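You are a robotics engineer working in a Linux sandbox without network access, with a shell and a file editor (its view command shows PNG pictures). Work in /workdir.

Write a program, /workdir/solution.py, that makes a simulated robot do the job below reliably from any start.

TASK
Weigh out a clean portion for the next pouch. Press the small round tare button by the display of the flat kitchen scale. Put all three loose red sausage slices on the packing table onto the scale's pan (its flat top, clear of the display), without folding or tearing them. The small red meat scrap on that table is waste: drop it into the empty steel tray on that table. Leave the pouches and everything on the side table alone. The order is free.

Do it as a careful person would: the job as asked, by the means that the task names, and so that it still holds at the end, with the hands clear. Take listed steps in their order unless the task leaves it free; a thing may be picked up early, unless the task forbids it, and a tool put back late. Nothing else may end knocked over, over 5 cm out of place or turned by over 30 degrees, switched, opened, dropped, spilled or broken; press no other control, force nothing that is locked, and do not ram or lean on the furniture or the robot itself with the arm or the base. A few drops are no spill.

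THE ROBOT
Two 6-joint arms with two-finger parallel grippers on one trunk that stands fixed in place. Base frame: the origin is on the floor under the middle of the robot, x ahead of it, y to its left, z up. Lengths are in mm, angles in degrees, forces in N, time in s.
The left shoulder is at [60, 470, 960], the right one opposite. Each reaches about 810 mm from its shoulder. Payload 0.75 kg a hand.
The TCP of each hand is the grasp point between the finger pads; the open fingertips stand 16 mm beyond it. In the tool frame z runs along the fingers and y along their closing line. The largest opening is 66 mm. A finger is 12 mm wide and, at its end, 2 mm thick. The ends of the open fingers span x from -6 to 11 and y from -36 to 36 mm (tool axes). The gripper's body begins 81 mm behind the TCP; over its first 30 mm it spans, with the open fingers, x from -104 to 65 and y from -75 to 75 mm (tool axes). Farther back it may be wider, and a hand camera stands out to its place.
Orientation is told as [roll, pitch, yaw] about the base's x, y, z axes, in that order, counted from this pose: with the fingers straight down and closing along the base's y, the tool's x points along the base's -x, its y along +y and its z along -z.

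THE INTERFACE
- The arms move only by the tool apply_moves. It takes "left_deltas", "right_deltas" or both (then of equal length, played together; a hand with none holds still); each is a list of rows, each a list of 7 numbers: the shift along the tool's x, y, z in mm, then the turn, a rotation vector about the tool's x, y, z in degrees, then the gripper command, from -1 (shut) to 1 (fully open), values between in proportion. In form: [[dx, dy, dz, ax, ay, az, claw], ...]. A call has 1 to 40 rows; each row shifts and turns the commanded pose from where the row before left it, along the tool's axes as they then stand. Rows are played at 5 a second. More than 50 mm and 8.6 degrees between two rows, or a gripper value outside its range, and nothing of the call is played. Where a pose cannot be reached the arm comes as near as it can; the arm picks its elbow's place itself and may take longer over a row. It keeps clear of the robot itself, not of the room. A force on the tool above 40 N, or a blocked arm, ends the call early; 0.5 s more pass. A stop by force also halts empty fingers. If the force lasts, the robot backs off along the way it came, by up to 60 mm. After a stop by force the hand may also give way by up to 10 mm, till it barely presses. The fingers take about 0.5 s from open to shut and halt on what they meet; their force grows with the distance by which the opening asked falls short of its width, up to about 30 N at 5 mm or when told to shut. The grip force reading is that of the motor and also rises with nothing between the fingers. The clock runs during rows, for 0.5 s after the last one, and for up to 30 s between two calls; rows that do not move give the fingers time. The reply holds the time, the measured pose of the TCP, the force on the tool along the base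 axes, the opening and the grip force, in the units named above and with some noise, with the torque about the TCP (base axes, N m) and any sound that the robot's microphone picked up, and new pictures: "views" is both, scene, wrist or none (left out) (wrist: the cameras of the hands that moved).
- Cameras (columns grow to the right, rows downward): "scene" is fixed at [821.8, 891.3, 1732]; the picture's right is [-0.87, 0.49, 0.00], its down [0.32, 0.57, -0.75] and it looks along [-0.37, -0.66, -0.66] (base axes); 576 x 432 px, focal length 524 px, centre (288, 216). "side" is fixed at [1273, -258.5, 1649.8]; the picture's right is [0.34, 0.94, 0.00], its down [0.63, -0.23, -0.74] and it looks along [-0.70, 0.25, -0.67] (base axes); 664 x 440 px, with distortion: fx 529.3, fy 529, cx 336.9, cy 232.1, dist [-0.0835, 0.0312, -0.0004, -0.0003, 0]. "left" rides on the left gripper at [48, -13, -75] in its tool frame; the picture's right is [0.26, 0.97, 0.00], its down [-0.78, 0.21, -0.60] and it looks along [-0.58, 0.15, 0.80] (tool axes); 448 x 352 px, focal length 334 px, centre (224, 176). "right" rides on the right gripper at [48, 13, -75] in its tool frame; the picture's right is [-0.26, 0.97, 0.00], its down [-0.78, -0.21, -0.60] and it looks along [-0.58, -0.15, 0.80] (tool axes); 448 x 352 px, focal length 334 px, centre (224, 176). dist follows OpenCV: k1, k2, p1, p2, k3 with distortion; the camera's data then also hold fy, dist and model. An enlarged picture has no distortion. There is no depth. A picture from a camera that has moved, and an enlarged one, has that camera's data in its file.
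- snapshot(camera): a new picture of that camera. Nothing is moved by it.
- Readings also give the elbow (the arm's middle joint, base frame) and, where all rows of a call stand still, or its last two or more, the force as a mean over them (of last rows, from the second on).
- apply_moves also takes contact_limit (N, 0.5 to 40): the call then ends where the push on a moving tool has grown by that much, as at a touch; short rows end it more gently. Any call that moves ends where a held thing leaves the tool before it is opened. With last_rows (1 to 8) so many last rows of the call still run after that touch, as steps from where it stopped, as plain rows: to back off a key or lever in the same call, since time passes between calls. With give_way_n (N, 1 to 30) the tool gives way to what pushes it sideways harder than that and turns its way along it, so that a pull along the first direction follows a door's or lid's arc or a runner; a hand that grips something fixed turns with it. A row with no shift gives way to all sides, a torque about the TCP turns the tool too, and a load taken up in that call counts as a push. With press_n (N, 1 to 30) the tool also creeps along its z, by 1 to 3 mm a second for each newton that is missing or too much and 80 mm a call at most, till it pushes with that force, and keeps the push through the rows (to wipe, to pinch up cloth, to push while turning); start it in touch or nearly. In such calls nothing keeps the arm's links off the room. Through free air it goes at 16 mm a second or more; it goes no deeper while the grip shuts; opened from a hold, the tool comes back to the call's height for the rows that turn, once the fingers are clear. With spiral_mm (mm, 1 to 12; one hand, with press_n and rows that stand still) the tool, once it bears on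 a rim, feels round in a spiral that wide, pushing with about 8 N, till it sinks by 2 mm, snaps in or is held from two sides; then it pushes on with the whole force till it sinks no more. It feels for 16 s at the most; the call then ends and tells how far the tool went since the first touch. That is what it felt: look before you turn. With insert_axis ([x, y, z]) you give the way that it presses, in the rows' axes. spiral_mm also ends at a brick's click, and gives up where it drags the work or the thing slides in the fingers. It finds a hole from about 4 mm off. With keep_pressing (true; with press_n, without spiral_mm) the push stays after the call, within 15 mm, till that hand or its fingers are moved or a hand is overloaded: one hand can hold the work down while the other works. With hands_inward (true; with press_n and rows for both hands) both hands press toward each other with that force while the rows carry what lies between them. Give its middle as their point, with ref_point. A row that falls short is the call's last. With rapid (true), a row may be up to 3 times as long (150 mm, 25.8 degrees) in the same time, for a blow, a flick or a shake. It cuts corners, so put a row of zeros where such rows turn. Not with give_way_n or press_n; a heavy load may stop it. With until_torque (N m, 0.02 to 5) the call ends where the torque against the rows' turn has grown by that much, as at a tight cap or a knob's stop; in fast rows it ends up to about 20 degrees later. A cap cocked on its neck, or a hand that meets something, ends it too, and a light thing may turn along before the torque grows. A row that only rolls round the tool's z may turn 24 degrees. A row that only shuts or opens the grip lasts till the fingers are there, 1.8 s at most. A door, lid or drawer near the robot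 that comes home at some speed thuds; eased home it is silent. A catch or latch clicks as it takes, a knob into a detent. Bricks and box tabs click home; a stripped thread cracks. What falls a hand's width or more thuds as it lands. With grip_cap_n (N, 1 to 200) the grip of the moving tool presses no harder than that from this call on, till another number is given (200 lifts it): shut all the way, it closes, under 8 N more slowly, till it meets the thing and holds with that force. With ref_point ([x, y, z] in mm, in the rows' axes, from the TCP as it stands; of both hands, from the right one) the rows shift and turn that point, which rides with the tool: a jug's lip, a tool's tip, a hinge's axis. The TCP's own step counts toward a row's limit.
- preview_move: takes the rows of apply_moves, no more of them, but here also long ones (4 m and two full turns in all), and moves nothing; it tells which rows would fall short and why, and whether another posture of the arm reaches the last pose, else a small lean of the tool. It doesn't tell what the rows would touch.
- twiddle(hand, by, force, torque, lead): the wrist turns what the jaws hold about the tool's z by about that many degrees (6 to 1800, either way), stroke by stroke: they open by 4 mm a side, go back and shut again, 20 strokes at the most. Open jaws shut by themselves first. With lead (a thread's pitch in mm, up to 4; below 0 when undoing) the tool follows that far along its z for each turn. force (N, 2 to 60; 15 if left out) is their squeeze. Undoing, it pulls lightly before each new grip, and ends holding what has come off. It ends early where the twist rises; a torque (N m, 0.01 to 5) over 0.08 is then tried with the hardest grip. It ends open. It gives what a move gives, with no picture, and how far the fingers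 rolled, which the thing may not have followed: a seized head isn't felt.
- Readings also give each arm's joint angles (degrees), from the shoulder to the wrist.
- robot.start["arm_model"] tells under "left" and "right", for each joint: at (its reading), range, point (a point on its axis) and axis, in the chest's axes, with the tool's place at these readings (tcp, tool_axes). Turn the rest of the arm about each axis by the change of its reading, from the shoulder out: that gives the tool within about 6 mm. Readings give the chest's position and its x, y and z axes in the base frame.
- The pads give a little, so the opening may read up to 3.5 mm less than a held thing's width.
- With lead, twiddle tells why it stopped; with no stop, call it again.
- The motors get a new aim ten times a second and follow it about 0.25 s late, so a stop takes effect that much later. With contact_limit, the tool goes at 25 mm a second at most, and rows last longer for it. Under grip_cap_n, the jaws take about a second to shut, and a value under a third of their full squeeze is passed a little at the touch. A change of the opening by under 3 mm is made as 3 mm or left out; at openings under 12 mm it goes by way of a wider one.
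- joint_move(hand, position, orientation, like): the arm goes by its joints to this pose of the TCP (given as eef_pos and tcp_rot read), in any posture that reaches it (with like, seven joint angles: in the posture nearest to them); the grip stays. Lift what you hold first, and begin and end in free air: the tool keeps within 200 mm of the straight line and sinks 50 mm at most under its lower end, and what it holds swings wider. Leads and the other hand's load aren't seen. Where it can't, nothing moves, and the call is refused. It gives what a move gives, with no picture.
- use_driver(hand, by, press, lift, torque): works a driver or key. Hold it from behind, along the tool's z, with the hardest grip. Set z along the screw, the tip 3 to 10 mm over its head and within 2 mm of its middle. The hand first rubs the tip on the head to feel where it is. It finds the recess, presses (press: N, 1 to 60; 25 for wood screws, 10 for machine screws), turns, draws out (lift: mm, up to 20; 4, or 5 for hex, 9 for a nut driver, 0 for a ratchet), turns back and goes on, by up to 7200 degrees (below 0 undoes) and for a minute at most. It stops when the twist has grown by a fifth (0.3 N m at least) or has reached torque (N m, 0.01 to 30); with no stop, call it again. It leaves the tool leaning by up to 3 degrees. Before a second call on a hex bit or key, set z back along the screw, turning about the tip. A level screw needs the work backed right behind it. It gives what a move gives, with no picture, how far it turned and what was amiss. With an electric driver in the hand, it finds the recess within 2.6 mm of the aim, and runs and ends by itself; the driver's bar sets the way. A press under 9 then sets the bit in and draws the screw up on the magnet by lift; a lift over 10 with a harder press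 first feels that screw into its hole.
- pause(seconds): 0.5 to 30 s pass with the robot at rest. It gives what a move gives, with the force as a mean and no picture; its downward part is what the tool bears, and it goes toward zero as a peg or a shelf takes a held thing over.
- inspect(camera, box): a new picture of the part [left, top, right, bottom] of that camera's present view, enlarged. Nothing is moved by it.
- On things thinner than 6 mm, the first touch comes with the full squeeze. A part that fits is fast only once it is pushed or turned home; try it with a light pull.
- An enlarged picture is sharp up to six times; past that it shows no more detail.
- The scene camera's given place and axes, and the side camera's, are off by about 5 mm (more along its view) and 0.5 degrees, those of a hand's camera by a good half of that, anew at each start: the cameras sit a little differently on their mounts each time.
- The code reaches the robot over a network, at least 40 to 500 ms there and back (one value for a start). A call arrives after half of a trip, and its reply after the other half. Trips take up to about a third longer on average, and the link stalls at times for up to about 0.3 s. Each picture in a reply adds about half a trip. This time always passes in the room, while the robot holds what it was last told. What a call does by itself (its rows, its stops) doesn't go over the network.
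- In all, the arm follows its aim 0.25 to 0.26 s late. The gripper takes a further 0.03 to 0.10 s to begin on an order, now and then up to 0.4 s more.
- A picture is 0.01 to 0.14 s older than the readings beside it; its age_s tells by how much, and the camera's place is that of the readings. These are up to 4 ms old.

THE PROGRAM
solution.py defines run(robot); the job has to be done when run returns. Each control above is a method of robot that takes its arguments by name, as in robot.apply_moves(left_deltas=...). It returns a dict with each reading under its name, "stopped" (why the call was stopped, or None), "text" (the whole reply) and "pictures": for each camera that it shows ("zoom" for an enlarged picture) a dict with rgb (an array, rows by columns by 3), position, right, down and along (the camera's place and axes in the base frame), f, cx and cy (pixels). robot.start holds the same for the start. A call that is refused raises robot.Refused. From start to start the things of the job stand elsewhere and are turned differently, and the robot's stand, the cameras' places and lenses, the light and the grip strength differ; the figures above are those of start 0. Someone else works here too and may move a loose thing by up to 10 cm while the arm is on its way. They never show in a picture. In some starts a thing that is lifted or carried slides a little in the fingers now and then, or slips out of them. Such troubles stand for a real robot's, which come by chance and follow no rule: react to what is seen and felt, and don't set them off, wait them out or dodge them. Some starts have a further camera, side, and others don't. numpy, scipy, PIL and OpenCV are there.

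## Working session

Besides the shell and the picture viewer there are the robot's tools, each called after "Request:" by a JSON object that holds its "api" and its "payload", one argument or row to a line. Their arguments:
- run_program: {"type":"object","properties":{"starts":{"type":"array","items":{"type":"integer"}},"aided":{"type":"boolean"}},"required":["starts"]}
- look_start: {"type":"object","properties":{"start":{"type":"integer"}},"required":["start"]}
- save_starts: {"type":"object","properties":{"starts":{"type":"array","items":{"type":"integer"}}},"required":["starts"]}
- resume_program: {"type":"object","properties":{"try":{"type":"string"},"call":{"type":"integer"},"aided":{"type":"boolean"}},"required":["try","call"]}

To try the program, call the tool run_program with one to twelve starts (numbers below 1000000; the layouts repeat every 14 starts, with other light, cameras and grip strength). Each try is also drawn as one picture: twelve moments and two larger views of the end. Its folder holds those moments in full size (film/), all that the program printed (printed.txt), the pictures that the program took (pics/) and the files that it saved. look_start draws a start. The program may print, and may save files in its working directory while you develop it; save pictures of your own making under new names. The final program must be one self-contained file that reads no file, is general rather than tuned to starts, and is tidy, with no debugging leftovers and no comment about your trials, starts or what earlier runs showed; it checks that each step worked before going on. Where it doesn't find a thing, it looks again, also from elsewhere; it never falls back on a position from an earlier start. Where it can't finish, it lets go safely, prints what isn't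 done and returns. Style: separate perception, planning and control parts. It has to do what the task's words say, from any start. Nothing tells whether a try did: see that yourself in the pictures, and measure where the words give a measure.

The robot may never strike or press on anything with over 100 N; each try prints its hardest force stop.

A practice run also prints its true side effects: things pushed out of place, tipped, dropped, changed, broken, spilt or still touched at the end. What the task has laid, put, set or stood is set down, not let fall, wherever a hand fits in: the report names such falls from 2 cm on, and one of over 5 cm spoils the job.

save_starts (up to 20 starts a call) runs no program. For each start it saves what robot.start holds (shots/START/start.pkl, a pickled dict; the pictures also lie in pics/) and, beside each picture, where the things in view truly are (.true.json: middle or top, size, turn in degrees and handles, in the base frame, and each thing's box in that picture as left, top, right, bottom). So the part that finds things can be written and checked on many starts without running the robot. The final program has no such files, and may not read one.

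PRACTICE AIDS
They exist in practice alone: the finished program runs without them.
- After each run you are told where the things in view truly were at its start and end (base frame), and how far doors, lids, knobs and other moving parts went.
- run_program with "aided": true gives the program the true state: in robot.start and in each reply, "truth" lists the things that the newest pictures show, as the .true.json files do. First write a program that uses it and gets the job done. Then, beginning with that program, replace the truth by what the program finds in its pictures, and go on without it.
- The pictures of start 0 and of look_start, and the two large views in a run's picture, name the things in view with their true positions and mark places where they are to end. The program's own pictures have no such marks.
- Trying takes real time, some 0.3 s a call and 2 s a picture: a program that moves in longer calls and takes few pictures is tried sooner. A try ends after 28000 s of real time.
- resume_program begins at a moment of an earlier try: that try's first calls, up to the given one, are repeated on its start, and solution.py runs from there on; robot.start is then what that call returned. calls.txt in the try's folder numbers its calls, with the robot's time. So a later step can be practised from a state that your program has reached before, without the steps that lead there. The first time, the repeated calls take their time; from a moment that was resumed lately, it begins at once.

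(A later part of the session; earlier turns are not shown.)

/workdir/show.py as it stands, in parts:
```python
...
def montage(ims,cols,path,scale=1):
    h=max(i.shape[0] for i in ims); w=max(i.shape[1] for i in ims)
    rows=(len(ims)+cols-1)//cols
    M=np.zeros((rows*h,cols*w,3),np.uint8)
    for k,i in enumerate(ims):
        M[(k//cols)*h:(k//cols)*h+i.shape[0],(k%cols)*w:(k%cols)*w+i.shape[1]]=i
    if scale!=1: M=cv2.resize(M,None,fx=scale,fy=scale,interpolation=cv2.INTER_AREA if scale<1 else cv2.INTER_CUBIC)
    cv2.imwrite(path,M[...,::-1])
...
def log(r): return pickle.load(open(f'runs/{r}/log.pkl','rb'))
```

```bash
cd /workdir && ls && cat devlib.py && cat show.py && cat exp7.py && cat runs/009_start11/out.txt
```

```text
an6.py
devlib.py
exp1.py
exp2.py
exp3.py
exp4.py
exp5.py
exp6.py
exp7.py
fit1.pkl
fit1.py
kin.py
pics
runs
shots
show.py
solution.py
start0
v
import numpy as np, pickle, cv2
from scipy.spatial.transform import Rotation as Rot
R0=np.diag([-1.,1.,-1.])
def rmat(rpy): return Rot.from_euler('xyz',rpy,degrees=True).as_matrix()@R0
def rpy(R): return Rot.from_matrix(R@R0).as_euler('xyz',degrees=True)
def out(*a):
    with open('out.txt','a') as f: print(*a,file=f)
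class Dev:
    def __init__(s,robot):
        s.r=robot; s.last=robot.start; s.log=[('start',None,robot.start)]
        s.cmd={h:[np.array(robot.start[h+'_eef_pos']),rmat(robot.start[h+'_tcp_rot'])] for h in('left','right')}
        s.claw={'left':1.,'right':1.}
    def call(s,name,tag='',**k):
        o=getattr(s.r,name)(**k); s.log.append((tag or name,k,o))
        if 'left_eef_pos' in o: s.last=o
        return o
    def say(s,h,tag=''):
        o=s.last
        out(f"{tag:10s} t={o['clock']} cmd={np.round(s.cmd[h][0],1)} {np.round(rpy(s.cmd[h][1]),1)} pos={o[h+'_eef_pos']} rot={o[h+'_tcp_rot']} F={o[h+'_contact_force']} T={o[h+'_ft_torque']} w={o[h+'_gripper_width']} g={o[h+'_grip_force']} stop={o['stopped']}",{k:v for k,v in o.items() if k not in s.r.start and k not in ('truth',) and 'allow' not in k and 'mean' not in k})
    def go(s,h,p=None,R=None,claw=None,step=30,hold=0,tag='',**k):
        p0,Rc=s.cmd[h]
        p=p0 if p is None else np.array(p,float); R=Rc if R is None else R
        if claw is not None: s.claw[h]=claw
        rv=Rot.from_matrix(Rc.T@R).as_rotvec()
        n=int(max(1,np.ceil(np.linalg.norm(p-p0)/step),np.ceil(np.degrees(np.linalg.norm(rv))/8)))
        rows=[]
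        for i in range(n):
            Ri=Rc@Rot.from_rotvec(rv*i/n).as_matrix()
            rows.append([*(Ri.T@(p-p0)/n),*np.degrees(rv/n),s.claw[h]])
        rows+=[[0,0,0,0,0,0,s.claw[h]]]*hold
        rows=[[float(v) for v in r] for r in rows]
        o=s.call('apply_moves',tag,**{h+'_deltas':rows},**k)
        s.cmd[h]=[p,R]
        s.say(h,tag)
        return o
    def save(s,name='log.pkl'):
        pickle.dump(s.log,open(name,'wb'))
def things(o,name): return [t for t in o['truth'] if t['name']==name]
def proj(p,P):
    P=np.asarray(P,float)-p['position']
    z=P@p['along']; x=P@p['right']/z; y=P@p['down']/z
    if 'dist' in p:
        k1,k2,p1,p2,k3=p['dist']; r2=x*x+y*y; g=1+k1*r2+k2*r2**2+k3*r2**3
        x,y=x*g+2*p1*x*y+p2*(r2+2*x*x),y*g+p1*(r2+2*y*y)+2*p2*x*y
    return np.stack([p['cx']+p['f']*x,p['cy']+p.get('fy',p['f'])*y],-1)
def zoom(d,cam,c,r,tag=''):
    p=d.r.start['pictures'][cam]
    uv=proj(p,np.array(c)+np.array([[r,r,0],[r,-r,0],[-r,r,0],[-r,-r,0]]))
    h,w=p['rgb'].shape[:2]
    box=[int(max(0,uv[:,0].min())),int(max(0,uv[:,1].min())),int(min(w,uv[:,0].max())),int(min(h,uv[:,1].max()))]
    return d.call('inspect',tag or 'zoom_'+cam,camera=cam,box=box)
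def lean(p,hand,deg,yaw):
    sh=np.array([60,470 if hand=='left' else -470]); a=np.arctan2(p[1]-sh[1],p[0]-sh[0])
    ax=np.array([np.sin(a),-np.cos(a),0])
    return Rot.from_rotvec(ax*np.radians(deg)).as_matrix()@rmat([0,0,yaw])
def meas(d,h): return np.array(d.last[h+'_eef_pos']),rmat(d.last[h+'_tcp_rot'])
def sync(d,h): d.cmd[h]=list(meas(d,h))
def touch(d,h,step=2.,n=25):
    f0=d.last[h+'_contact_force'][2]; z0=meas(d,h)[0][2]; c0=d.cmd[h][0][2]
    for i in range(n):
        d.go(h,d.cmd[h][0]-[0,0,step],tag='touch')
        lag=(c0-d.cmd[h][0][2])-(z0-meas(d,h)[0][2])
        if lag>2.0 and d.last[h+'_contact_force'][2]-f0>2.5: return meas(d,h)[0][2]
def lower(d,h,p,R,zs,**k):
    for z in zs:
        d.go(h,[p[0],p[1],z],R,tag='lower',**(k if z==zs[-1] else {})); sync(d,h)
def sl(d): out('   ',[(t['centre'],t['top_z'],[c[2] for c in t['corners']]) for t in things(d.last,'loose sausage slice')])
import pickle,json,numpy as np,cv2,sys,glob
def montage(ims,cols,path,scale=1):
    h=max(i.shape[0] for i in ims); w=max(i.shape[1] for i in ims)
    rows=(len(ims)+cols-1)//cols
    M=np.zeros((rows*h,cols*w,3),np.uint8)
    for k,i in enumerate(ims):
        M[(k//cols)*h:(k//cols)*h+i.shape[0],(k%cols)*w:(k%cols)*w+i.shape[1]]=i
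    if scale!=1: M=cv2.resize(M,None,fx=scale,fy=scale,interpolation=cv2.INTER_AREA if scale<1 else cv2.INTER_CUBIC)
    cv2.imwrite(path,M[...,::-1])
def load(s): return pickle.load(open(f'shots/{s}/start.pkl','rb'))
def truth(s): return json.load(open(f'shots/{s}/pics/000_scene.true.json'))['things']
from devlib import *
def ortho(p,c,half,z,res):
    g=np.arange(-half,half,res)+res/2
    X,Y=np.meshgrid(c[0]+g,c[1]-g)
    uv=proj(p,np.stack([X,Y,np.full_like(X,z)],-1)).astype(np.float32)-0.5
    return cv2.remap(p['rgb'],uv[...,0],uv[...,1],cv2.INTER_CUBIC)
def log(r): return pickle.load(open(f'runs/{r}/log.pkl','rb'))
def run(robot):
    d=Dev(robot); h='right'; cl=lambda w:w/33-1
    cam=robot.start['pictures']['scene']; P=np.array([520,-60,1020.])
    v=cam['position']-P; v/=np.linalg.norm(v); side=np.cross([0,0,1],v); side/=np.linalg.norm(side); dn=np.cross(side,v); dn*=-np.sign(dn[2])
    for name,y in(('yface',v),('xface',side)):
        R=np.c_[np.cross(y,dn),y,dn]
        if name=='xface' and R[0,0]>0: R=R*[-1,-1,1]
        d.go(h,P,R,claw=cl(30),hold=2,tag=name); zoom(d,'scene',P-dn*25,60,name)
    R=rmat([0,0,0]); d.go(h,[560,-20,1000],R,claw=1,tag='x')
    for w in(66,50,36,24,10): d.go(h,claw=cl(w),hold=2,views='wrist',tag='w')
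    # rim
    R=rmat([0,0,90]); p=[352,-360]
    d.go(h,[*p,1060],R,claw=1,tag='o'); lower(d,h,[352,-400],R,[1000],views='wrist'); lower(d,h,[400,-400],R,[960],views='wrist')
    R=rmat([0,0,0]); d.go(h,[*p,960],R,claw=-1,hold=2,tag='o'); lower(d,h,p,R,[925,912]); out('rim',touch(d,h)); d.go(h,[*p,960],tag='up')
    p=[400,-360]; lower(d,h,p,R,[925,890,878]); out('table',touch(d,h)); d.go(h,[*p,980],tag='up')
    p=np.array([367,-269])+[-1,-5]; R=rmat([2,0,0])@Rot.from_rotvec([0,np.radians(10),0]).as_matrix(); out(R)
    d.go(h,[*(p+[15,0]),960],R,claw=cl(26),tag='o')
    for z in(925,900,880): lower(d,h,p+[(z-850)*.17,0],R,[z],views='wrist')
    z=touch(d,h); out('scrap',z)
    zoom(d,'side',[367,-269,865],45)
    d.go(h,[*d.cmd[h][0][:2],z+7],hold=1,views='wrist',tag='ease')
    for w in (14,9,6,3): d.go(h,claw=cl(w),hold=2,views='wrist',tag='w')
    d.go(h,[*(p+[20,0]),960],step=10,views='wrist',tag='lift'); out(things(d.last,'sausage scrap'))
    d.go(h,[620,-307,960],lean([620,-307],h,20,15),step=20,views='wrist',tag='carry'); out(things(d.last,'sausage scrap'))
    d.go(h,[620,-307,885],tag='in'); d.go(h,claw=cl(30),hold=2,views='wrist',tag='open'); d.go(h,[570,-320,1000],claw=1,views='wrist',tag='up')
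    d.save()
yface      t=3.8 cmd=[ 520.  -60. 1020.] [ 41.    0.  -99.6] pos=[518.7, -57.9, 1019.4] rot=[40.5, 0.1, -99.3] F=[-16.9, -22.4, -6.6] T=[0.36, -0.11, 0.27] w=29.9 g=0.0 stop=None {}
xface      t=7.4 cmd=[ 520.  -60. 1020.] [  0.  -41.   -9.6] pos=[519.2, -59.6, 1018.1] rot=[0.0, -40.4, -9.9] F=[0.3, 0.6, 1.9] T=[-0.12, 0.18, -0.17] w=29.9 g=0.1 stop=None {}
x          t=8.6 cmd=[ 560.  -20. 1000.] [0. 0. 0.] pos=[525.7, -51.2, 1017.7] rot=[-0.2, -33.6, -7.7] F=[-11.5, -14.3, -3.8] T=[0.23, -0.36, 0.11] w=66.0 g=0.1 stop=None {'right hand out of reach, approached as far as the arm can': 'row 2 (row 2: the arm is stretched; short by 11.0 mm and 7.0 degrees)'}
w          t=9.8 cmd=[ 560.  -20. 1000.] [0. 0. 0.] pos=[525.8, -51.2, 1017.7] rot=[-0.1, -33.6, -7.8] F=[-11.7, -13.2, -3.8] T=[0.19, -0.38, 0.11] w=66.0 g=0.1 stop=None {}
w          t=11.3 cmd=[ 560.  -20. 1000.] [0. 0. 0.] pos=[525.6, -51.5, 1018.1] rot=[-0.4, -33.5, -7.5] F=[-8.2, -9.2, -1.4] T=[0.31, -0.22, 0.17] w=50.0 g=0.1 stop=None {}
w          t=12.8 cmd=[ 560.  -20. 1000.] [0. 0. 0.] pos=[526.1, -50.8, 1012.3] rot=[-0.8, -33.3, -7.3] F=[-7.3, -9.3, -4.6] T=[0.22, -0.38, 0.1] w=36.0 g=0.1 stop=None {}
w          t=14.3 cmd=[ 560.  -20. 1000.] [0. 0. 0.] pos=[526.0, -50.6, 1011.9] rot=[-0.7, -33.2, -7.3] F=[3.2, 5.6, 3.1] T=[-0.28, 0.11, -0.16] w=24.1 g=0.1 stop=None {}
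w          t=15.8 cmd=[ 560.  -20. 1000.] [0. 0. 0.] pos=[526.0, -50.4, 1012.4] rot=[-0.6, -33.1, -7.3] F=[-7.3, -8.3, -4.1] T=[0.21, -0.35, 0.12] w=9.9 g=0.0 stop=None {}
o          t=19.4 cmd=[ 352. -360. 1060.] [ 0.  0. 90.] pos=[277.7, -360.6, 955.0] rot=[-33.8, -0.3, 82.1] F=[6.7, 6.8, -1.0] T=[0.29, -0.23, 0.28] w=66.0 g=0.0 stop=None {}
lower      t=20.6 cmd=[ 352. -400. 1000.] [ 0.  0. 90.] pos=[303.9, -404.7, 908.6] rot=[-34.1, -0.8, 81.7] F=[-1.3, 1.9, 7.3] T=[-0.19, 0.19, -0.31] w=66.0 g=0.0 stop=None {}
lower      t=22.3 cmd=[ 400. -400.  960.] [ 0.  0. 90.] pos=[398.6, -400.8, 953.2] rot=[0.2, 0.6, 90.3] F=[-10.5, -1.6, -2.7] T=[-0.01, -0.32, -0.02] w=66.0 g=0.1 stop=None {}
o          t=25.8 cmd=[ 352. -360.  960.] [0. 0. 0.] pos=[354.4, -359.6, 957.1] rot=[-0.3, 1.3, 0.3] F=[10.8, 3.0, -2.4] T=[0.04, -0.31, 0.06] w=0.0 g=25.6 stop=None {}
lower      t=26.8 cmd=[ 352. -360.  925.] [0. 0. 0.] pos=[353.2, -360.3, 931.0] rot=[0.1, 0.2, 0.3] F=[1.3, 0.4, 6.3] T=[-0.24, 0.36, 0.03] w=0.0 g=25.8 stop=None {}
lower      t=27.6 cmd=[ 352. -360.  912.] [0. 0. 0.] pos=[351.9, -360.3, 910.9] rot=[0.2, -0.1, -0.1] F=[1.2, -0.2, 6.1] T=[-0.23, 0.36, 0.11] w=0.0 g=26.6 stop=None {}
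touch      t=28.4 cmd=[ 351.9 -360.3  908.9] [ 0.2 -0.1 -0.1] pos=[351.1, -359.2, 907.4] rot=[0.1, 0.2, -0.1] F=[-0.1, -1.2, 5.2] T=[-0.18, 0.42, 0.03] w=0.0 g=26.0 stop=None {}
touch      t=29.3 cmd=[ 351.9 -360.3  906.9] [ 0.2 -0.1 -0.1] pos=[351.4, -359.0, 906.9] rot=[0.1, 0.1, -0.1] F=[-0.3, 0.3, 6.1] T=[-0.14, 0.4, 0.01] w=0.0 g=25.9 stop=None {}
touch      t=30.1 cmd=[ 351.9 -360.3  904.9] [ 0.2 -0.1 -0.1] pos=[351.9, -359.0, 905.1] rot=[0.1, 0.1, -0.1] F=[1.4, 0.1, 6.2] T=[-0.15, 0.4, 0.07] w=0.0 g=25.8 stop=None {}
touch      t=30.9 cmd=[ 351.9 -360.3  902.9] [ 0.2 -0.1 -0.1] pos=[352.3, -358.8, 902.7] rot=[0.1, 0.1, -0.1] F=[1.1, 0.2, 6.8] T=[-0.17, 0.44, -0.01] w=0.0 g=26.0 stop=None {}
touch      t=31.8 cmd=[ 351.9 -360.3  900.9] [ 0.2 -0.1 -0.1] pos=[351.8, -358.7, 900.3] rot=[0.1, 0.1, -0.1] F=[1.9, 0.1, 5.7] T=[-0.13, 0.42, 0.05] w=0.0 g=25.7 stop=None {}
touch      t=32.6 cmd=[ 351.9 -360.3  898.9] [ 0.2 -0.1 -0.1] pos=[352.4, -358.6, 898.9] rot=[0.1, 0.1, -0.1] F=[1.6, -0.1, 5.4] T=[-0.18, 0.46, 0.05] w=0.0 g=25.8 stop=None {}
touch      t=33.4 cmd=[ 351.9 -360.3  896.9] [ 0.2 -0.1 -0.1] pos=[351.4, -358.9, 897.7] rot=[0.1, 0.2, -0.1] F=[1.4, 0.9, 6.0] T=[-0.17, 0.45, 0.01] w=0.0 g=25.6 stop=None {}
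touch      t=34.2 cmd=[ 351.9 -360.3  894.9] [ 0.2 -0.1 -0.1] pos=[351.9, -358.9, 895.3] rot=[0.1, 0.1, -0.1] F=[2.0, -0.2, 7.6] T=[-0.17, 0.41, 0.02] w=0.0 g=25.5 stop=None {}
touch      t=35.0 cmd=[ 351.9 -360.3  892.9] [ 0.2 -0.1 -0.1] pos=[351.9, -358.9, 893.2] rot=[0.1, 0.1, -0.1] F=[1.4, 0.2, 5.9] T=[-0.16, 0.43, 0.01] w=0.0 g=26.0 stop=None {}
touch      t=35.8 cmd=[ 351.9 -360.3  890.9] [ 0.2 -0.1 -0.1] pos=[352.0, -359.0, 892.8] rot=[0.1, 0.0, -0.1] F=[4.0, 0.7, 18.4] T=[-0.16, 0.62, -0.05] w=0.0 g=25.9 stop=None {}
touch      t=36.6 cmd=[ 351.9 -360.3  888.9] [ 0.2 -0.1 -0.1] pos=[352.0, -359.0, 892.7] rot=[0.2, -0.1, -0.1] F=[2.5, 0.9, 19.6] T=[-0.19, 0.63, 0.0] w=0.0 g=26.3 stop=None {}
rim 892.7
up         t=37.9 cmd=[ 352. -360.  960.] [ 0.2 -0.1 -0.1] pos=[349.8, -360.7, 946.6] rot=[-0.4, 1.7, -0.1] F=[0.6, 0.7, -7.9] T=[0.21, -0.37, -0.03] w=0.0 g=26.6 stop=None {}
lower      t=38.9 cmd=[ 400. -360.  925.] [0. 0. 0.] pos=[395.8, -361.1, 923.0] rot=[0.0, 0.9, -0.2] F=[-11.0, -4.0, -0.7] T=[-0.08, 0.48, -0.09] w=0.0 g=25.5 stop=None {}
lower      t=40.2 cmd=[ 400. -360.  890.] [0. 0. 0.] pos=[405.7, -359.0, 891.0] rot=[0.0, -0.5, 0.1] F=[3.8, 0.4, 5.3] T=[-0.06, 0.44, -0.06] w=0.0 g=25.9 stop=None {}
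lower      t=41.0 cmd=[ 400. -360.  878.] [0. 0. 0.] pos=[401.8, -359.4, 880.0] rot=[-0.1, -0.3, 0.1] F=[2.3, -0.1, 5.4] T=[-0.14, 0.44, 0.02] w=0.0 g=26.1 stop=None {}
touch      t=41.8 cmd=[ 401.8 -359.4  878. ] [-0.1 -0.3  0.1] pos=[401.3, -359.6, 876.9] rot=[-0.1, -0.3, 0.1] F=[2.7, 0.3, 6.3] T=[-0.1, 0.43, 0.02] w=0.0 g=25.7 stop=None {}
touch      t=42.6 cmd=[ 401.8 -359.4  876. ] [-0.1 -0.3  0.1] pos=[401.0, -359.7, 875.8] rot=[-0.1, -0.3, 0.1] F=[2.6, 0.3, 6.5] T=[-0.13, 0.45, 0.0] w=0.0 g=26.1 stop=None {}
touch      t=43.4 cmd=[ 401.8 -359.4  874. ] [-0.1 -0.3  0.1] pos=[400.1, -359.4, 874.0] rot=[-0.1, -0.3, 0.1] F=[3.1, 0.1, 6.1] T=[-0.14, 0.42, 0.06] w=0.0 g=25.6 stop=None {}
touch      t=44.3 cmd=[ 401.8 -359.4  872. ] [-0.1 -0.3  0.1] pos=[399.8, -358.5, 871.2] rot=[-0.2, -0.3, 0.1] F=[3.0, -0.6, 6.1] T=[-0.14, 0.46, 0.03] w=0.0 g=25.9 stop=None {}
touch      t=45.1 cmd=[ 401.8 -359.4  870. ] [-0.1 -0.3  0.1] pos=[399.1, -358.7, 869.3] rot=[-0.2, -0.3, 0.1] F=[2.8, 0.0, 7.4] T=[-0.11, 0.47, 0.01] w=0.0 g=25.4 stop=None {}
touch      t=45.9 cmd=[ 401.8 -359.4  868. ] [-0.1 -0.3  0.1] pos=[399.5, -358.6, 867.2] rot=[-0.1, -0.3, 0.1] F=[1.7, 1.0, 6.9] T=[-0.13, 0.46, 0.02] w=0.0 g=25.8 stop=None {}
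touch      t=46.7 cmd=[ 401.8 -359.4  866. ] [-0.1 -0.3  0.1] pos=[399.9, -358.3, 865.3] rot=[-0.1, -0.3, 0.1] F=[1.4, 0.4, 6.3] T=[-0.11, 0.45, 0.0] w=0.0 g=25.8 stop=None {}
touch      t=47.6 cmd=[ 401.8 -359.4  864. ] [-0.1 -0.3  0.1] pos=[400.0, -358.4, 864.9] rot=[-0.1, -0.3, 0.1] F=[0.5, 0.5, 11.6] T=[-0.09, 0.53, -0.08] w=0.0 g=25.6 stop=None {}
touch      t=48.4 cmd=[ 401.8 -359.4  862. ] [-0.1 -0.3  0.1] pos=[400.1, -358.4, 864.8] rot=[-0.1, -0.4, 0.1] F=[-1.0, 0.0, 17.4] T=[-0.13, 0.64, -0.07] w=0.0 g=26.0 stop=None {}
table 864.8
up         t=49.8 cmd=[ 400. -360.  980.] [-0.1 -0.3  0.1] pos=[395.3, -358.9, 964.4] rot=[-0.7, 1.4, 0.2] F=[0.8, 0.4, -8.3] T=[0.18, -0.35, -0.02] w=0.0 g=25.7 stop=None {}
[[-0.98480775  0.         -0.17364818]
 [-0.00606023  0.99939083  0.03436929]
 [ 0.1735424   0.0348995  -0.98420783]]
o          t=51.2 cmd=[ 381. -274.  960.] [ 2.  10.   0.4] pos=[377.4, -278.1, 954.1] rot=[1.6, 9.9, 0.5] F=[-11.3, -6.4, -3.1] T=[0.11, -0.46, 0.02] w=25.8 g=0.1 stop=None {}
lower      t=52.3 cmd=[ 378.8 -274.   925. ] [ 2.  10.   0.4] pos=[376.1, -275.5, 923.4] rot=[1.8, 9.8, 0.2] F=[2.4, 0.6, 5.7] T=[-0.28, 0.3, 0.09] w=25.8 g=0.1 stop=None {}
lower      t=53.1 cmd=[ 374.5 -274.   900. ] [ 2.  10.   0.4] pos=[376.2, -271.7, 900.8] rot=[2.0, 10.2, 0.2] F=[1.9, 1.3, 5.0] T=[-0.31, 0.36, 0.09] w=25.8 g=0.1 stop=None {}
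lower      t=54.0 cmd=[ 371.1 -274.   880. ] [ 2.  10.   0.4] pos=[370.3, -274.2, 879.7] rot=[2.1, 9.9, 0.5] F=[3.3, -0.4, 6.5] T=[-0.24, 0.31, 0.06] w=25.8 g=0.0 stop=None {}
touch      t=54.9 cmd=[ 370.3 -274.2  877.7] [2.1 9.9 0.5] pos=[370.1, -274.1, 877.7] rot=[2.2, 9.8, 0.6] F=[2.9, 1.3, 7.0] T=[-0.23, 0.39, 0.07] w=25.8 g=0.1 stop=None {}
touch      t=55.7 cmd=[ 370.3 -274.2  875.7] [2.1 9.9 0.5] pos=[370.3, -274.2, 875.6] rot=[2.2, 9.8, 0.6] F=[3.1, 1.0, 6.3] T=[-0.23, 0.36, 0.05] w=25.8 g=0.1 stop=None {}
touch      t=56.5 cmd=[ 370.3 -274.2  873.7] [2.1 9.9 0.5] pos=[370.1, -274.4, 874.1] rot=[2.2, 9.8, 0.6] F=[2.6, 0.5, 6.6] T=[-0.23, 0.36, 0.05] w=25.8 g=0.2 stop=None {}
touch      t=57.4 cmd=[ 370.3 -274.2  871.7] [2.1 9.9 0.5] pos=[370.1, -274.7, 872.6] rot=[2.3, 9.6, 0.7] F=[6.0, 1.5, 7.8] T=[-0.12, 0.45, 0.02] w=25.8 g=0.0 stop=None {}
touch      t=58.2 cmd=[ 370.3 -274.2  869.7] [2.1 9.9 0.5] pos=[370.3, -274.3, 871.9] rot=[2.3, 9.5, 0.7] F=[2.7, -0.3, 6.2] T=[-0.17, 0.44, 0.03] w=25.8 g=0.1 stop=None {}
touch      t=59.0 cmd=[ 370.3 -274.2  867.7] [2.1 9.9 0.5] pos=[370.1, -274.8, 868.8] rot=[2.3, 9.6, 0.7] F=[4.1, 1.4, 7.4] T=[-0.23, 0.41, 0.04] w=25.8 g=0.1 stop=None {}
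touch      t=59.8 cmd=[ 370.3 -274.2  865.7] [2.1 9.9 0.5] pos=[370.1, -274.7, 867.6] rot=[2.2, 9.7, 0.7] F=[2.3, 0.3, 6.5] T=[-0.22, 0.42, 0.09] w=25.8 g=0.1 stop=None {}
touch      t=60.7 cmd=[ 370.3 -274.2  863.7] [2.1 9.9 0.5] pos=[370.3, -274.9, 864.6] rot=[2.2, 9.8, 0.6] F=[2.9, -0.7, 5.7] T=[-0.22, 0.38, 0.04] w=25.8 g=0.0 stop=None {}
touch      t=61.5 cmd=[ 370.3 -274.2  861.7] [2.1 9.9 0.5] pos=[370.3, -274.7, 863.3] rot=[2.2, 9.7, 0.6] F=[3.4, 1.3, 10.5] T=[-0.32, 0.53, 0.05] w=26.2 g=0.8 stop=None {}
touch      t=62.3 cmd=[ 370.3 -274.2  859.7] [2.1 9.9 0.5] pos=[370.4, -274.8, 863.2] rot=[2.2, 9.7, 0.6] F=[4.4, 1.3, 16.7] T=[-0.45, 0.53, 0.06] w=26.2 g=0.3 stop=None {}
scrap 863.2
ease       t=63.5 cmd=[ 370.3 -274.2  870.2] [2.1 9.9 0.5] pos=[370.0, -275.0, 863.4] rot=[2.2, 9.8, 0.8] F=[-2.6, -1.3, -5.2] T=[0.26, -0.63, 0.0] w=25.5 g=0.0 stop=None {}
w          t=64.8 cmd=[ 370.3 -274.2  870.2] [2.1 9.9 0.5] pos=[369.6, -276.5, 863.7] rot=[2.1, 10.1, 0.8] F=[-0.1, 0.0, -2.3] T=[0.09, -0.56, 0.01] w=13.6 g=0.0 stop=None {}
w          t=70.9 cmd=[ 370.3 -274.2  870.2] [2.1 9.9 0.5] pos=[369.4, -276.7, 863.7] rot=[2.0, 10.1, 0.8] F=[1.8, -0.7, -0.4] T=[0.14, -0.08, -0.01] w=9.2 g=0.5 stop=None {}
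w          t=72.2 cmd=[ 370.3 -274.2  870.2] [2.1 9.9 0.5] pos=[369.4, -277.0, 863.7] rot=[1.9, 10.1, 0.8] F=[1.8, -0.3, 0.4] T=[0.25, -0.29, -0.01] w=7.8 g=16.6 stop=None {}
w          t=78.2 cmd=[ 370.3 -274.2  870.2] [2.1 9.9 0.5] pos=[369.4, -276.9, 863.9] rot=[1.9, 10.1, 0.8] F=[1.9, 0.2, -0.5] T=[0.16, -0.14, -0.05] w=7.8 g=16.6 stop=None {}
lift       t=80.9 cmd=[ 386. -274.  960.] [2.1 9.9 0.5] pos=[381.6, -274.9, 943.3] rot=[1.4, 11.7, 0.6] F=[-0.8, 0.6, -8.0] T=[0.33, -0.37, -0.07] w=7.8 g=17.3 stop=None {}
[{'name': 'sausage scrap', 'centre': [380.0, -274.0, 933.0], 'size': [18.0, 10.0, 5.0], 'yaw': -179.0, 'tilt': 2, 'foot_top_z': [930.0, 935.0]}]
carry      t=84.0 cmd=[ 620. -307.  960.] [  0.4 -20.   14.9] pos=[612.7, -307.2, 950.7] rot=[0.6, -18.6, 15.0] F=[-17.6, -4.5, -1.5] T=[-0.14, 0.45, 0.0] w=7.8 g=17.0 stop=None {}
[{'name': 'sausage scrap', 'centre': [620.0, -308.0, 937.0], 'size': [18.0, 10.0, 5.0], 'yaw': -166.0, 'tilt': 30, 'foot_top_z': [930.0, 944.0]}]
in         t=85.3 cmd=[ 620. -307.  885.] [  0.4 -20.   14.9] pos=[616.7, -306.2, 882.6] rot=[0.5, -19.4, 15.0] F=[3.8, 1.6, 6.1] T=[-0.17, 0.37, 0.01] w=7.8 g=16.3 stop=None {}
open       t=86.8 cmd=[ 620. -307.  885.] [  0.4 -20.   14.9] pos=[616.3, -306.3, 880.5] rot=[0.5, -19.3, 15.0] F=[-0.4, -0.7, 3.8] T=[-0.15, 0.17, 0.04] w=29.6 g=0.1 stop=None {}
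up         t=88.4 cmd=[ 570. -320. 1000.] [  0.4 -20.   14.9] pos=[569.9, -317.9, 974.7] rot=[0.5, -17.5, 15.1] F=[7.2, 2.9, -4.1] T=[0.02, -0.41, 0.04] w=65.6 g=0.0 stop=None {}
```

```bash
cd /workdir && cat fit1.py && cat an6.py && cat kin.py && cat exp6.py && cat shots/0/pics/000_scene.true.json | head -80
```

```text
from show import *
from scipy.optimize import least_squares
from scipy.ndimage import map_coordinates
def rrect(a,b,r,step):
    P=[];N=[]
    for sx,sy,L,ax in((1,0,b-r,0),(-1,0,b-r,0),(0,1,a-r,1),(0,-1,a-r,1)):
        for t in np.arange(-L+step/2,L,step):
            P.append((sx*a,t) if ax==0 else (t,sy*b)); N.append((sx,sy))
    if r>0:
      for sx in(1,-1):
        for sy in(1,-1):
            for t in np.linspace(.2,1.37,4):
                n=(sx*np.cos(t),sy*np.sin(t)); P.append((sx*(a-r)+r*n[0],sy*(b-r)+r*n[1])); N.append(n)
    return np.array(P,float),np.array(N,float)
def model():
    P1,N1=rrect(109.3,84.3,20,5); P2,N2=rrect(12,30,0,2.5); P2+=[86,0]
    t=np.arange(16)*np.pi/8; N3=np.c_[np.cos(t),np.sin(t)]; P3=N3*9+[86,55]
    z=np.r_[np.zeros(len(P1)+len(P2)),np.ones(16)*1.5]
    return np.c_[np.vstack([P1,P2,P3]),z],np.c_[np.vstack([N1,N2,N3]),z*0],np.r_[np.zeros(len(P1)),np.ones(len(P2)),2*np.ones(16)]
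def moved(p,x):
    q=dict(p); R=Rot.from_rotvec(np.radians(x[3:6])).as_matrix()
    for k in('right','down','along'): q[k]=R@p[k]
    q['position']=p['position']+x[:3]; return q
def display(p,c):
    im=ortho(p,c,200,c[2],1).astype(np.float32); im=cv2.GaussianBlur(im,(0,0),1)
    g=(im[...,1]-(im[...,0]+im[...,2])/2)/(im.mean(2)+20)
    g0=np.median(g[im.mean(2)>50])
    m=((g-g0>.05)&(im.mean(2)>70)).astype(np.uint8); m=cv2.morphologyEx(m,cv2.MORPH_CLOSE,np.ones((7,7)))
    for ct in cv2.findContours(m,cv2.RETR_EXTERNAL,cv2.CHAIN_APPROX_NONE)[0]:
        (x,y),(w,h),a=cv2.minAreaRect(ct)
        if 45<max(w,h)<80 and 15<min(w,h)<36:
            B=cv2.boxPoints(((x,y),(w,h),a))+.5
            return np.c_[c[0]-200+B[:,0],c[1]+200-B[:,1],np.full(4,c[2])]
def fit(p,c,dbg=None):
    D=display(p,c)
    if D is None: return None
    T=np.array([[74,-30,0],[74,30,0],[98,30,0],[98,-30,0]])+c
    D=np.array([D[np.argmin(np.linalg.norm((D-D.mean(0))-(t-T.mean(0)),axis=1))] for t in T])
    uv=proj(p,D)
    piv=lambda x:x
    def pri(x):
        R=Rot.from_rotvec(np.radians(x[3:])).as_matrix(); a=np.array([0,0,-75.])
        return np.r_[(x[:3]+R@a-a)/5,x[3:]/3]
    x=least_squares(lambda x:np.r_[(proj(moved(p,x),T)-uv).ravel()/2,pri(x)],np.zeros(6)).x
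    P,N,K=model(); P=P+c
    im=cv2.GaussianBlur(p['rgb'].astype(np.float32),(0,0),.8)
    lum=np.log(im.mean(2)+10); gr=(im[...,1]-(im[...,0]+im[...,2])/2)/(im.mean(2)+20)
    dark=cv2.dilate(cv2.morphologyEx((im.mean(2)<42).astype(np.uint8),cv2.MORPH_OPEN,np.ones((21,21))),np.ones((9,9)))
    for rng in(14,9,6,4,3,2.5):
        q=moved(p,x); u=proj(q,P); t=proj(q,P+np.cross(N,[0,0,1]))-u; n=np.c_[-t[:,1],t[:,0]]; n/=np.linalg.norm(n,axis=1)[:,None]
        n*=np.sign(((proj(q,P+N)-u)*n).sum(1))[:,None]
        s=np.arange(-rng,rng+.01,.25); S=u[:,None]+n[:,None]*s[None,:,None]-.5
        def samp(I,o): return map_coordinates(I,[S[...,1]+o*n[:,1,None],S[...,0]+o*n[:,0,None]],order=1,mode='nearest')
        dl=samp(lum,.7)-samp(lum,-.7); dg=samp(gr,.7)-samp(gr,-.7)
        E=np.where(K[:,None]==0,abs(dl),np.where(K[:,None]==1,-dg*4,dl))*np.exp(-.5*(s/rng)**2)
        j=E.argmax(1); ok=(E.max(1)>.025)&(u[:,0]>3)&(u[:,1]>3)&(u[:,0]<445)&(u[:,1]<349)&(samp(dark,0).max(1)==0)
        tgt=u+n*s[j][:,None]
        f=lambda x:np.r_[(((proj(moved(p,x),P)-tgt)*n).sum(1))[ok],pri(x)*.5]
        r=least_squares(f,x,loss='cauchy',f_scale=max(.7,rng/5)); x=r.x
    if dbg is not None:
        o=p['rgb'].copy()
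        for a,k in zip(proj(moved(p,x),P),ok): cv2.circle(o,(int(a[0]),int(a[1])),1,(0,255,0) if k else (255,0,0),-1)
        dbg.append(o)
    return x,np.median(abs(r.fun[:-6])),ok.sum()
if __name__=='__main__':
  np.set_printoptions(suppress=True,precision=1,linewidth=200); out=[]
  for s in (0,1,3,4):
    L=log(f'004_start{s}'); dbg=[]
    c=np.array(things(L[0][2],'kitchen scale pan')[0]['top'])+[18,0,0]
    for t,k,o in L[3:]:
        p=o['pictures']['left']; r=fit(p,c,dbg)
        if r is None: print('none'); continue
        x=r[0]; R=Rot.from_rotvec(np.radians(x[3:])).as_matrix(); Rt=rmat(o['left_tcp_rot'])
        tip=np.array(o['left_eef_pos'])+Rt[:,2]*16; e=p['position']+x[:3]+R@(tip-p['position'])-tip
        print(s,np.array(o['left_eef_pos']),np.array(o['left_tcp_rot']),'tip err',e,'rot base',x[3:],'tool',Rt.T@x[3:],'res %.2f'%r[1],r[2])
        out.append((s,o['left_joint angles'],o['left_eef_pos'],o['left_tcp_rot'],e,x[3:],r[1]))
    montage(dbg,5,f'v/f{s}.png',.8)
  pickle.dump(out,open('fit1.pkl','wb'))
from fit1 import *
np.set_printoptions(suppress=True,precision=1,linewidth=200)
def redblob(p,uv):
    im=cv2.GaussianBlur(p['rgb'].astype(np.float32),(0,0),.8); r=(im[...,0]-im[...,1])/(im[...,0]+im[...,1]+20)
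    m=(r-np.median(r)>.12).astype(np.uint8)
    best=None
    for ct in cv2.findContours(m,cv2.RETR_EXTERNAL,cv2.CHAIN_APPROX_NONE)[0]:
        if len(ct)<15: continue
        ct=ct[:,0].astype(float); dd=np.linalg.norm(ct.mean(0)-uv)
        if best is None or dd<best[0]: best=(dd,ct)
    ct=best[1]; return ct[(ct[:,1]>1)]+.5
def plane(p,uv,z):
    r=p['along']+np.outer((uv[:,0]-p['cx'])/p['f'],p['right'])+np.outer((uv[:,1]-p['cy'])/p['f'],p['down'])
    return p['position']+r*((z-p['position'][2])/r[:,2])[:,None]
def turned(o,h,w):
    p=o['pictures'][h]; Q=Rot.from_rotvec(np.radians(w)).as_matrix(); t=np.array(o[h+'_eef_pos']); q=dict(p)
    for k in('right','down','along'): q[k]=Q@p[k]
    q['position']=t+Q@(p['position']-t); return q
if __name__=='__main__':
 ims=[]
 for s in (0,3,4,9,11,13):
    L=log(f'008_start{s}'); st=L[0][2]
    for h in('left','right'):
        (p1,R1),(p2,R2)=[k for t,k,o in L if t=='truth_'+h][0]
        roll=lambda R:np.degrees(np.arcsin(abs(R[2,1])))
        tr=np.degrees(np.arcsin((p1[2]-p2[2])/33))-roll(R1)
        D=[o for t,k,o in L if t=='desc_'+h]; Rt=rmat(D[-1][h+'_tcp_rot'])
        ims+=[o['pictures'][h]['rgb'] for o in D]
        c=np.array(sorted(things(st,'loose sausage slice'),key=lambda t:t['centre'][1])[1]['centre'] if h=='left' else things(st,'sausage scrap')[0]['centre'])
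        C=[redblob(o['pictures'][h],proj(o['pictures'][h],c)) for o in D]
        def cen(o,ct,w,z): 
            P=plane(turned(o,h,[*w,0]),ct,z); e=cv2.fitEllipse((P[:,:2]-c[:2]).astype(np.float32)); return np.array([*e[0],e[1][0],e[1][1]])
        zt=p2[2]-16-1+(c[2]+1-850)
        f=lambda x:np.concatenate([cen(o,ct,x[:2],zt)[:2]-x[2:] for o,ct in zip(D,C)])
        r=least_squares(f,np.zeros(4),diff_step=None,x_scale=1,method='trf',jac=lambda x:np.array([(f(x+.1*e)-f(x-.1*e))/.2 for e in np.eye(4)]).T)
        msg=f"{s} {h:5s} touch roll {tr:5.1f} zclosed {p2[2]-866:.1f} | parallax {Rt.T@[*r.x[:2],0]} res {abs(r.fun).max():.1f} pos {r.x[2:]} sizes {np.array([cen(o,ct,r.x[:2],zt)[2] for o,ct in zip(D,C)])}"
        if h=='left':
            o=[o for t,k,o in L if t=='scaleview'][0]; x=fit(o['pictures'][h],np.array(things(st,'kitchen scale pan')[0]['top'])+[18,0,0])
            msg+=f" | scale {Rt.T@x[0][3:] if x else None}"
        print(msg)
 montage(ims,8,'v/b.png',.52)
from show import *
from scipy.optimize import least_squares
class K:
    def __init__(s,start,h):
        m=start['arm_model'][h]; s.m=m; s.c=np.array(start['chest position']); s.J=[0,1,3,4,5,6]
    def fk(s,q):
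        m=s.m; p=np.array(m['tcp'],float); R=np.array(m['tool_axes']).T
        for j in s.J[::-1]:
            a=np.array(m['axis'][j]); Q=Rot.from_rotvec(a/np.linalg.norm(a)*np.radians(q[j]-m['at'][j])).as_matrix(); o=np.array(m['point'][j])
            p=o+Q@(p-o); R=Q@R
        return p+s.c,R
    def ik(s,p,R,q0):
        def f(x):
            q=np.zeros(7); q[s.J]=x; a,B=s.fk(q); return np.r_[a-p,200*Rot.from_matrix(B@R.T).as_rotvec()]
        q=np.zeros(7); q[s.J]=least_squares(f,np.array(q0)[s.J]).x; return q
if __name__=='__main__':
    np.set_printoptions(suppress=True,precision=2,linewidth=200)
    for r in ('004_start1','005_start3'):
        L=log(r); k=K(L[0][2],'left'); p=np.array(L[0][2]['left_eef_pos']); R=rmat(L[0][2]['left_tcp_rot']); qp=np.array(L[0][2]['left_joint angles'])
        for t,a,o in L[1:20]:
            if 'left_deltas' not in a: continue
            for row in a['left_deltas']: p=p+R@row[:3]; R=R@Rot.from_rotvec(np.radians(row[3:6])).as_matrix()
            q=k.ik(np.array(o['left_eef_pos']),rmat(o['left_tcp_rot']),o['left_joint angles']); qc=k.ik(p,R,q)
            print(t,'dq',(q-qp)[k.J].round(1),'lag(meas-cmd)',(q-qc)[k.J],'fkerr',abs(k.fk(o['left_joint angles'])[0]-o['left_eef_pos']).max().round(1)); qp=q
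def tilt_truth(d,h,p,R,pc=None):
    Ra=R@Rot.from_rotvec([np.radians(10),0,0]).as_matrix(); res=[]
    for claw,q in((1,p),(-1,p if pc is None else pc)):
        d.go(h,[*q,950],Ra,claw=claw,hold=2,tag='over')
        lower(d,h,q,Ra,[915,900,890 if claw>0 else 886])
        z=touch(d,h,2.5); pos,Rm=meas(d,h); res.append((pos,Rm))
        d.go(h,[*q,950],tag='up')
    d.log.append(('truth_'+h,res,{}))
def run(robot):
    d=Dev(robot)
    c=np.array(things(robot.start,'kitchen scale pan')[0]['top']); c0=(c-[527,230,868])[:2]
    h='left'; R=rmat([0,0,-52])
    p=np.array([420,330])+c0
    d.go(h,[*p,1080],R,tag='over'); lower(d,h,p,R,[1040]); lower(d,h,p,R,[1010],views='wrist'); d.log.append(('scaleview',None,d.last))
    p=np.array([389,270])+c0; q=p+[-25,32]
    d.go(h,[*q,1080],R,tag='over'); lower(d,h,q,R,[1040])
    for z,pp in((1010,q),(960,p+[-12,15]),(925,p),(895,p)): lower(d,h,pp,R,[z],views='wrist'); d.log.append(('desc_left',None,d.last))
    d.go(h,[*p,960],tag='up')
    tilt_truth(d,h,np.array([380,115])+c0,R)
    d.go(h,[350,500,1100],tag='away')
    h='right'; s=things(robot.start,'sausage scrap')[0]; p=np.array(s['centre'][:2])
    az=np.degrees(np.arctan2(p[1]+470,p[0]-60)); yaw=az+(s['yaw']-az+90)%180-90; R=rmat([0,0,yaw]); back=R[:2,0]
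    d.go(h,[*(p+40*back),1080],R,tag='over'); lower(d,h,p+40*back,R,[1040])
    for z,b in((1010,40),(960,20),(925,0),(895,0)): lower(d,h,p+b*back,R,[z],views='wrist'); d.log.append(('desc_right',None,d.last))
    d.go(h,[*p,960],tag='up')
    tilt_truth(d,h,p,R,p+R[:2,1]*22*np.sign(R[1,1]))
    d.save()
{"time_s": 0.0, "things": [{"name": "kitchen scale tare button", "centre": [631.0, 285.0, 869.0], "handles": [[631.0, 285.0, 871.0]], "moves": "slides", "axis": [0.0, 0.0, -1.0], "now": -0.0, "shut_open": [0.0, 2.0], "box": [212, 335, 221, 343]}, {"name": "loose sausage slice", "centre": [388.0, 190.0, 855.0], "corners": [[419.0, 165.0, 856.0], [374.0, 227.0, 852.0], [359.0, 222.0, 851.0], [410.0, 153.0, 858.0]], "top_z": 859.0, "box": [280, 262, 317, 280]}, {"name": "kitchen scale pan", "top": [527.0, 230.0, 868.0], "size": [146.0, 140.0], "yaw": 90.0}, {"name": "loose sausage slice", "centre": [389.0, 270.0, 854.0], "corners": [[415.0, 247.0, 855.0], [378.0, 303.0, 852.0], [361.0, 291.0, 851.0], [399.0, 236.0, 855.0]], "top_z": 858.0, "box": [299, 285, 335, 304]}, {"name": "loose sausage slice", "centre": [360.0, 340.0, 853.0], "corners": [[377.0, 320.0, 852.0], [350.0, 367.0, 855.0], [345.0, 365.0, 855.0], [370.0, 313.0, 851.0]], "top_z": 856.0, "box": [333, 305, 359, 319]}, {"name": "sausage scrap", "centre": [492.0, -213.0, 852.0], "size": [18.0, 10.0, 5.0], "yaw": -76.0, "tilt": 0, "foot_top_z": [850.0, 855.0]}, {"name": "steel tray", "centre": [586.0, -343.0, 870.0], "size": [265.0, 162.0, 40.0], "yaw": 6.0, "tilt": 0, "foot_top_z": [850.0, 890.0], "box": [83, 136, 197, 201]}, {"name": "slice of the part-filled pouch", "centre": [400.0, -111.0, 861.0], "corners": [[435.0, -135.0, 862.0], [377.0, -76.0, 859.0], [366.0, -87.0, 857.0], [433.0, -146.0, 861.0]], "top_z":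 867.0, "box": [223, 193, 256, 203]}, {"name": "slice of the part-filled pouch", "centre": [407.0, -104.0, 854.0], "corners": [[441.0, -136.0, 851.0], [387.0, -69.0, 856.0], [372.0, -84.0, 855.0], [428.0, -136.0, 852.0]], "top_z": 858.0}, {"name": "part-filled pouch", "centre": [418.0, -68.0, 861.0], "corners": [[528.0, -79.0, 854.0], [404.0, 36.0, 866.0], [313.0, -55.0, 866.0], [430.0, -178.0, 854.0]], "top_z": 892.0, "box": [198, 189, 277, 230]}, {"name": "slice of the part-filled pouch", "centre": [426.0, -96.0, 862.0], "corners": [[460.0, -119.0, 856.0], [402.0, -62.0, 863.0], [391.0, -63.0, 864.0], [449.0, -130.0, 856.0]], "top_z": 867.0, "box": [217, 199, 249, 208]}, {"name": "slice of the part-filled pouch", "centre": [428.0, -78.0, 854.0], "corners": [[463.0, -97.0, 855.0], [408.0, -45.0, 852.0], [395.0, -58.0, 852.0], [447.0, -112.0, 855.0]], "top_z": 858.0}, {"name": "slice of the part-filled pouch", "centre": [445.0, -75.0, 862.0], "corners": [[480.0, -108.0, 860.0], [411.0, -40.0, 858.0], [410.0, -51.0, 860.0], [469.0, -109.0, 860.0]], "top_z": 867.0, "box": [212, 206, 246, 216]}, {"name": "slice of the part-filled pouch", "centre": [451.0, -55.0, 854.0], "corners": [[487.0, -74.0, 852.0], [430.0, -22.0, 855.0], [418.0, -23.0, 856.0], [473.0, -88.0, 852.0]], "top_z": 858.0}, {"name": "slice of the part-filled pouch", "centre": [462.0, -51.0, 861.0], "corners": [[496.0, -74.0, 855.0], [439.0, -18.0, 861.0], [427.0, -29.0, 864.0], [485.0, -86.0, 858.0]], "top_z": 867.0, "box": [212, 212, 244, 223]}, {"name": "sealed sausage pack", "centre": [595.0, 795.0, 894.0], "size": [128.0, 150.0, 30.0], "yaw": 4.0, "tilt": 0, "foot_top_z": [879.0, 909.0]}]}
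```

```bash
cd /workdir && cat > /tmp/a.py <<'E'
import sys; sys.path.insert(0,'/workdir')
from show import *
L=log('009_start11')
ims=[o['pictures']['zoom']['rgb'] for t,k,o in L if 'zoom' in o.get('pictures',{})]
montage(ims,3,'v/a.png',.9)
ims=[o['pictures']['right']['rgb'] for t,k,o in L[1:] if 'right' in o.get('pictures',{})]
montage(ims,5,'v/b.png',.8)
print([t for t,k,o in L[1:] if 'right' in o.get('pictures',{})])
E
python3 /tmp/a.py
```

```text
['w', 'w', 'w', 'w', 'w', 'lower', 'lower', 'lower', 'lower', 'lower', 'ease', 'w', 'w', 'w', 'w', 'lift', 'carry', 'open', 'up']
```

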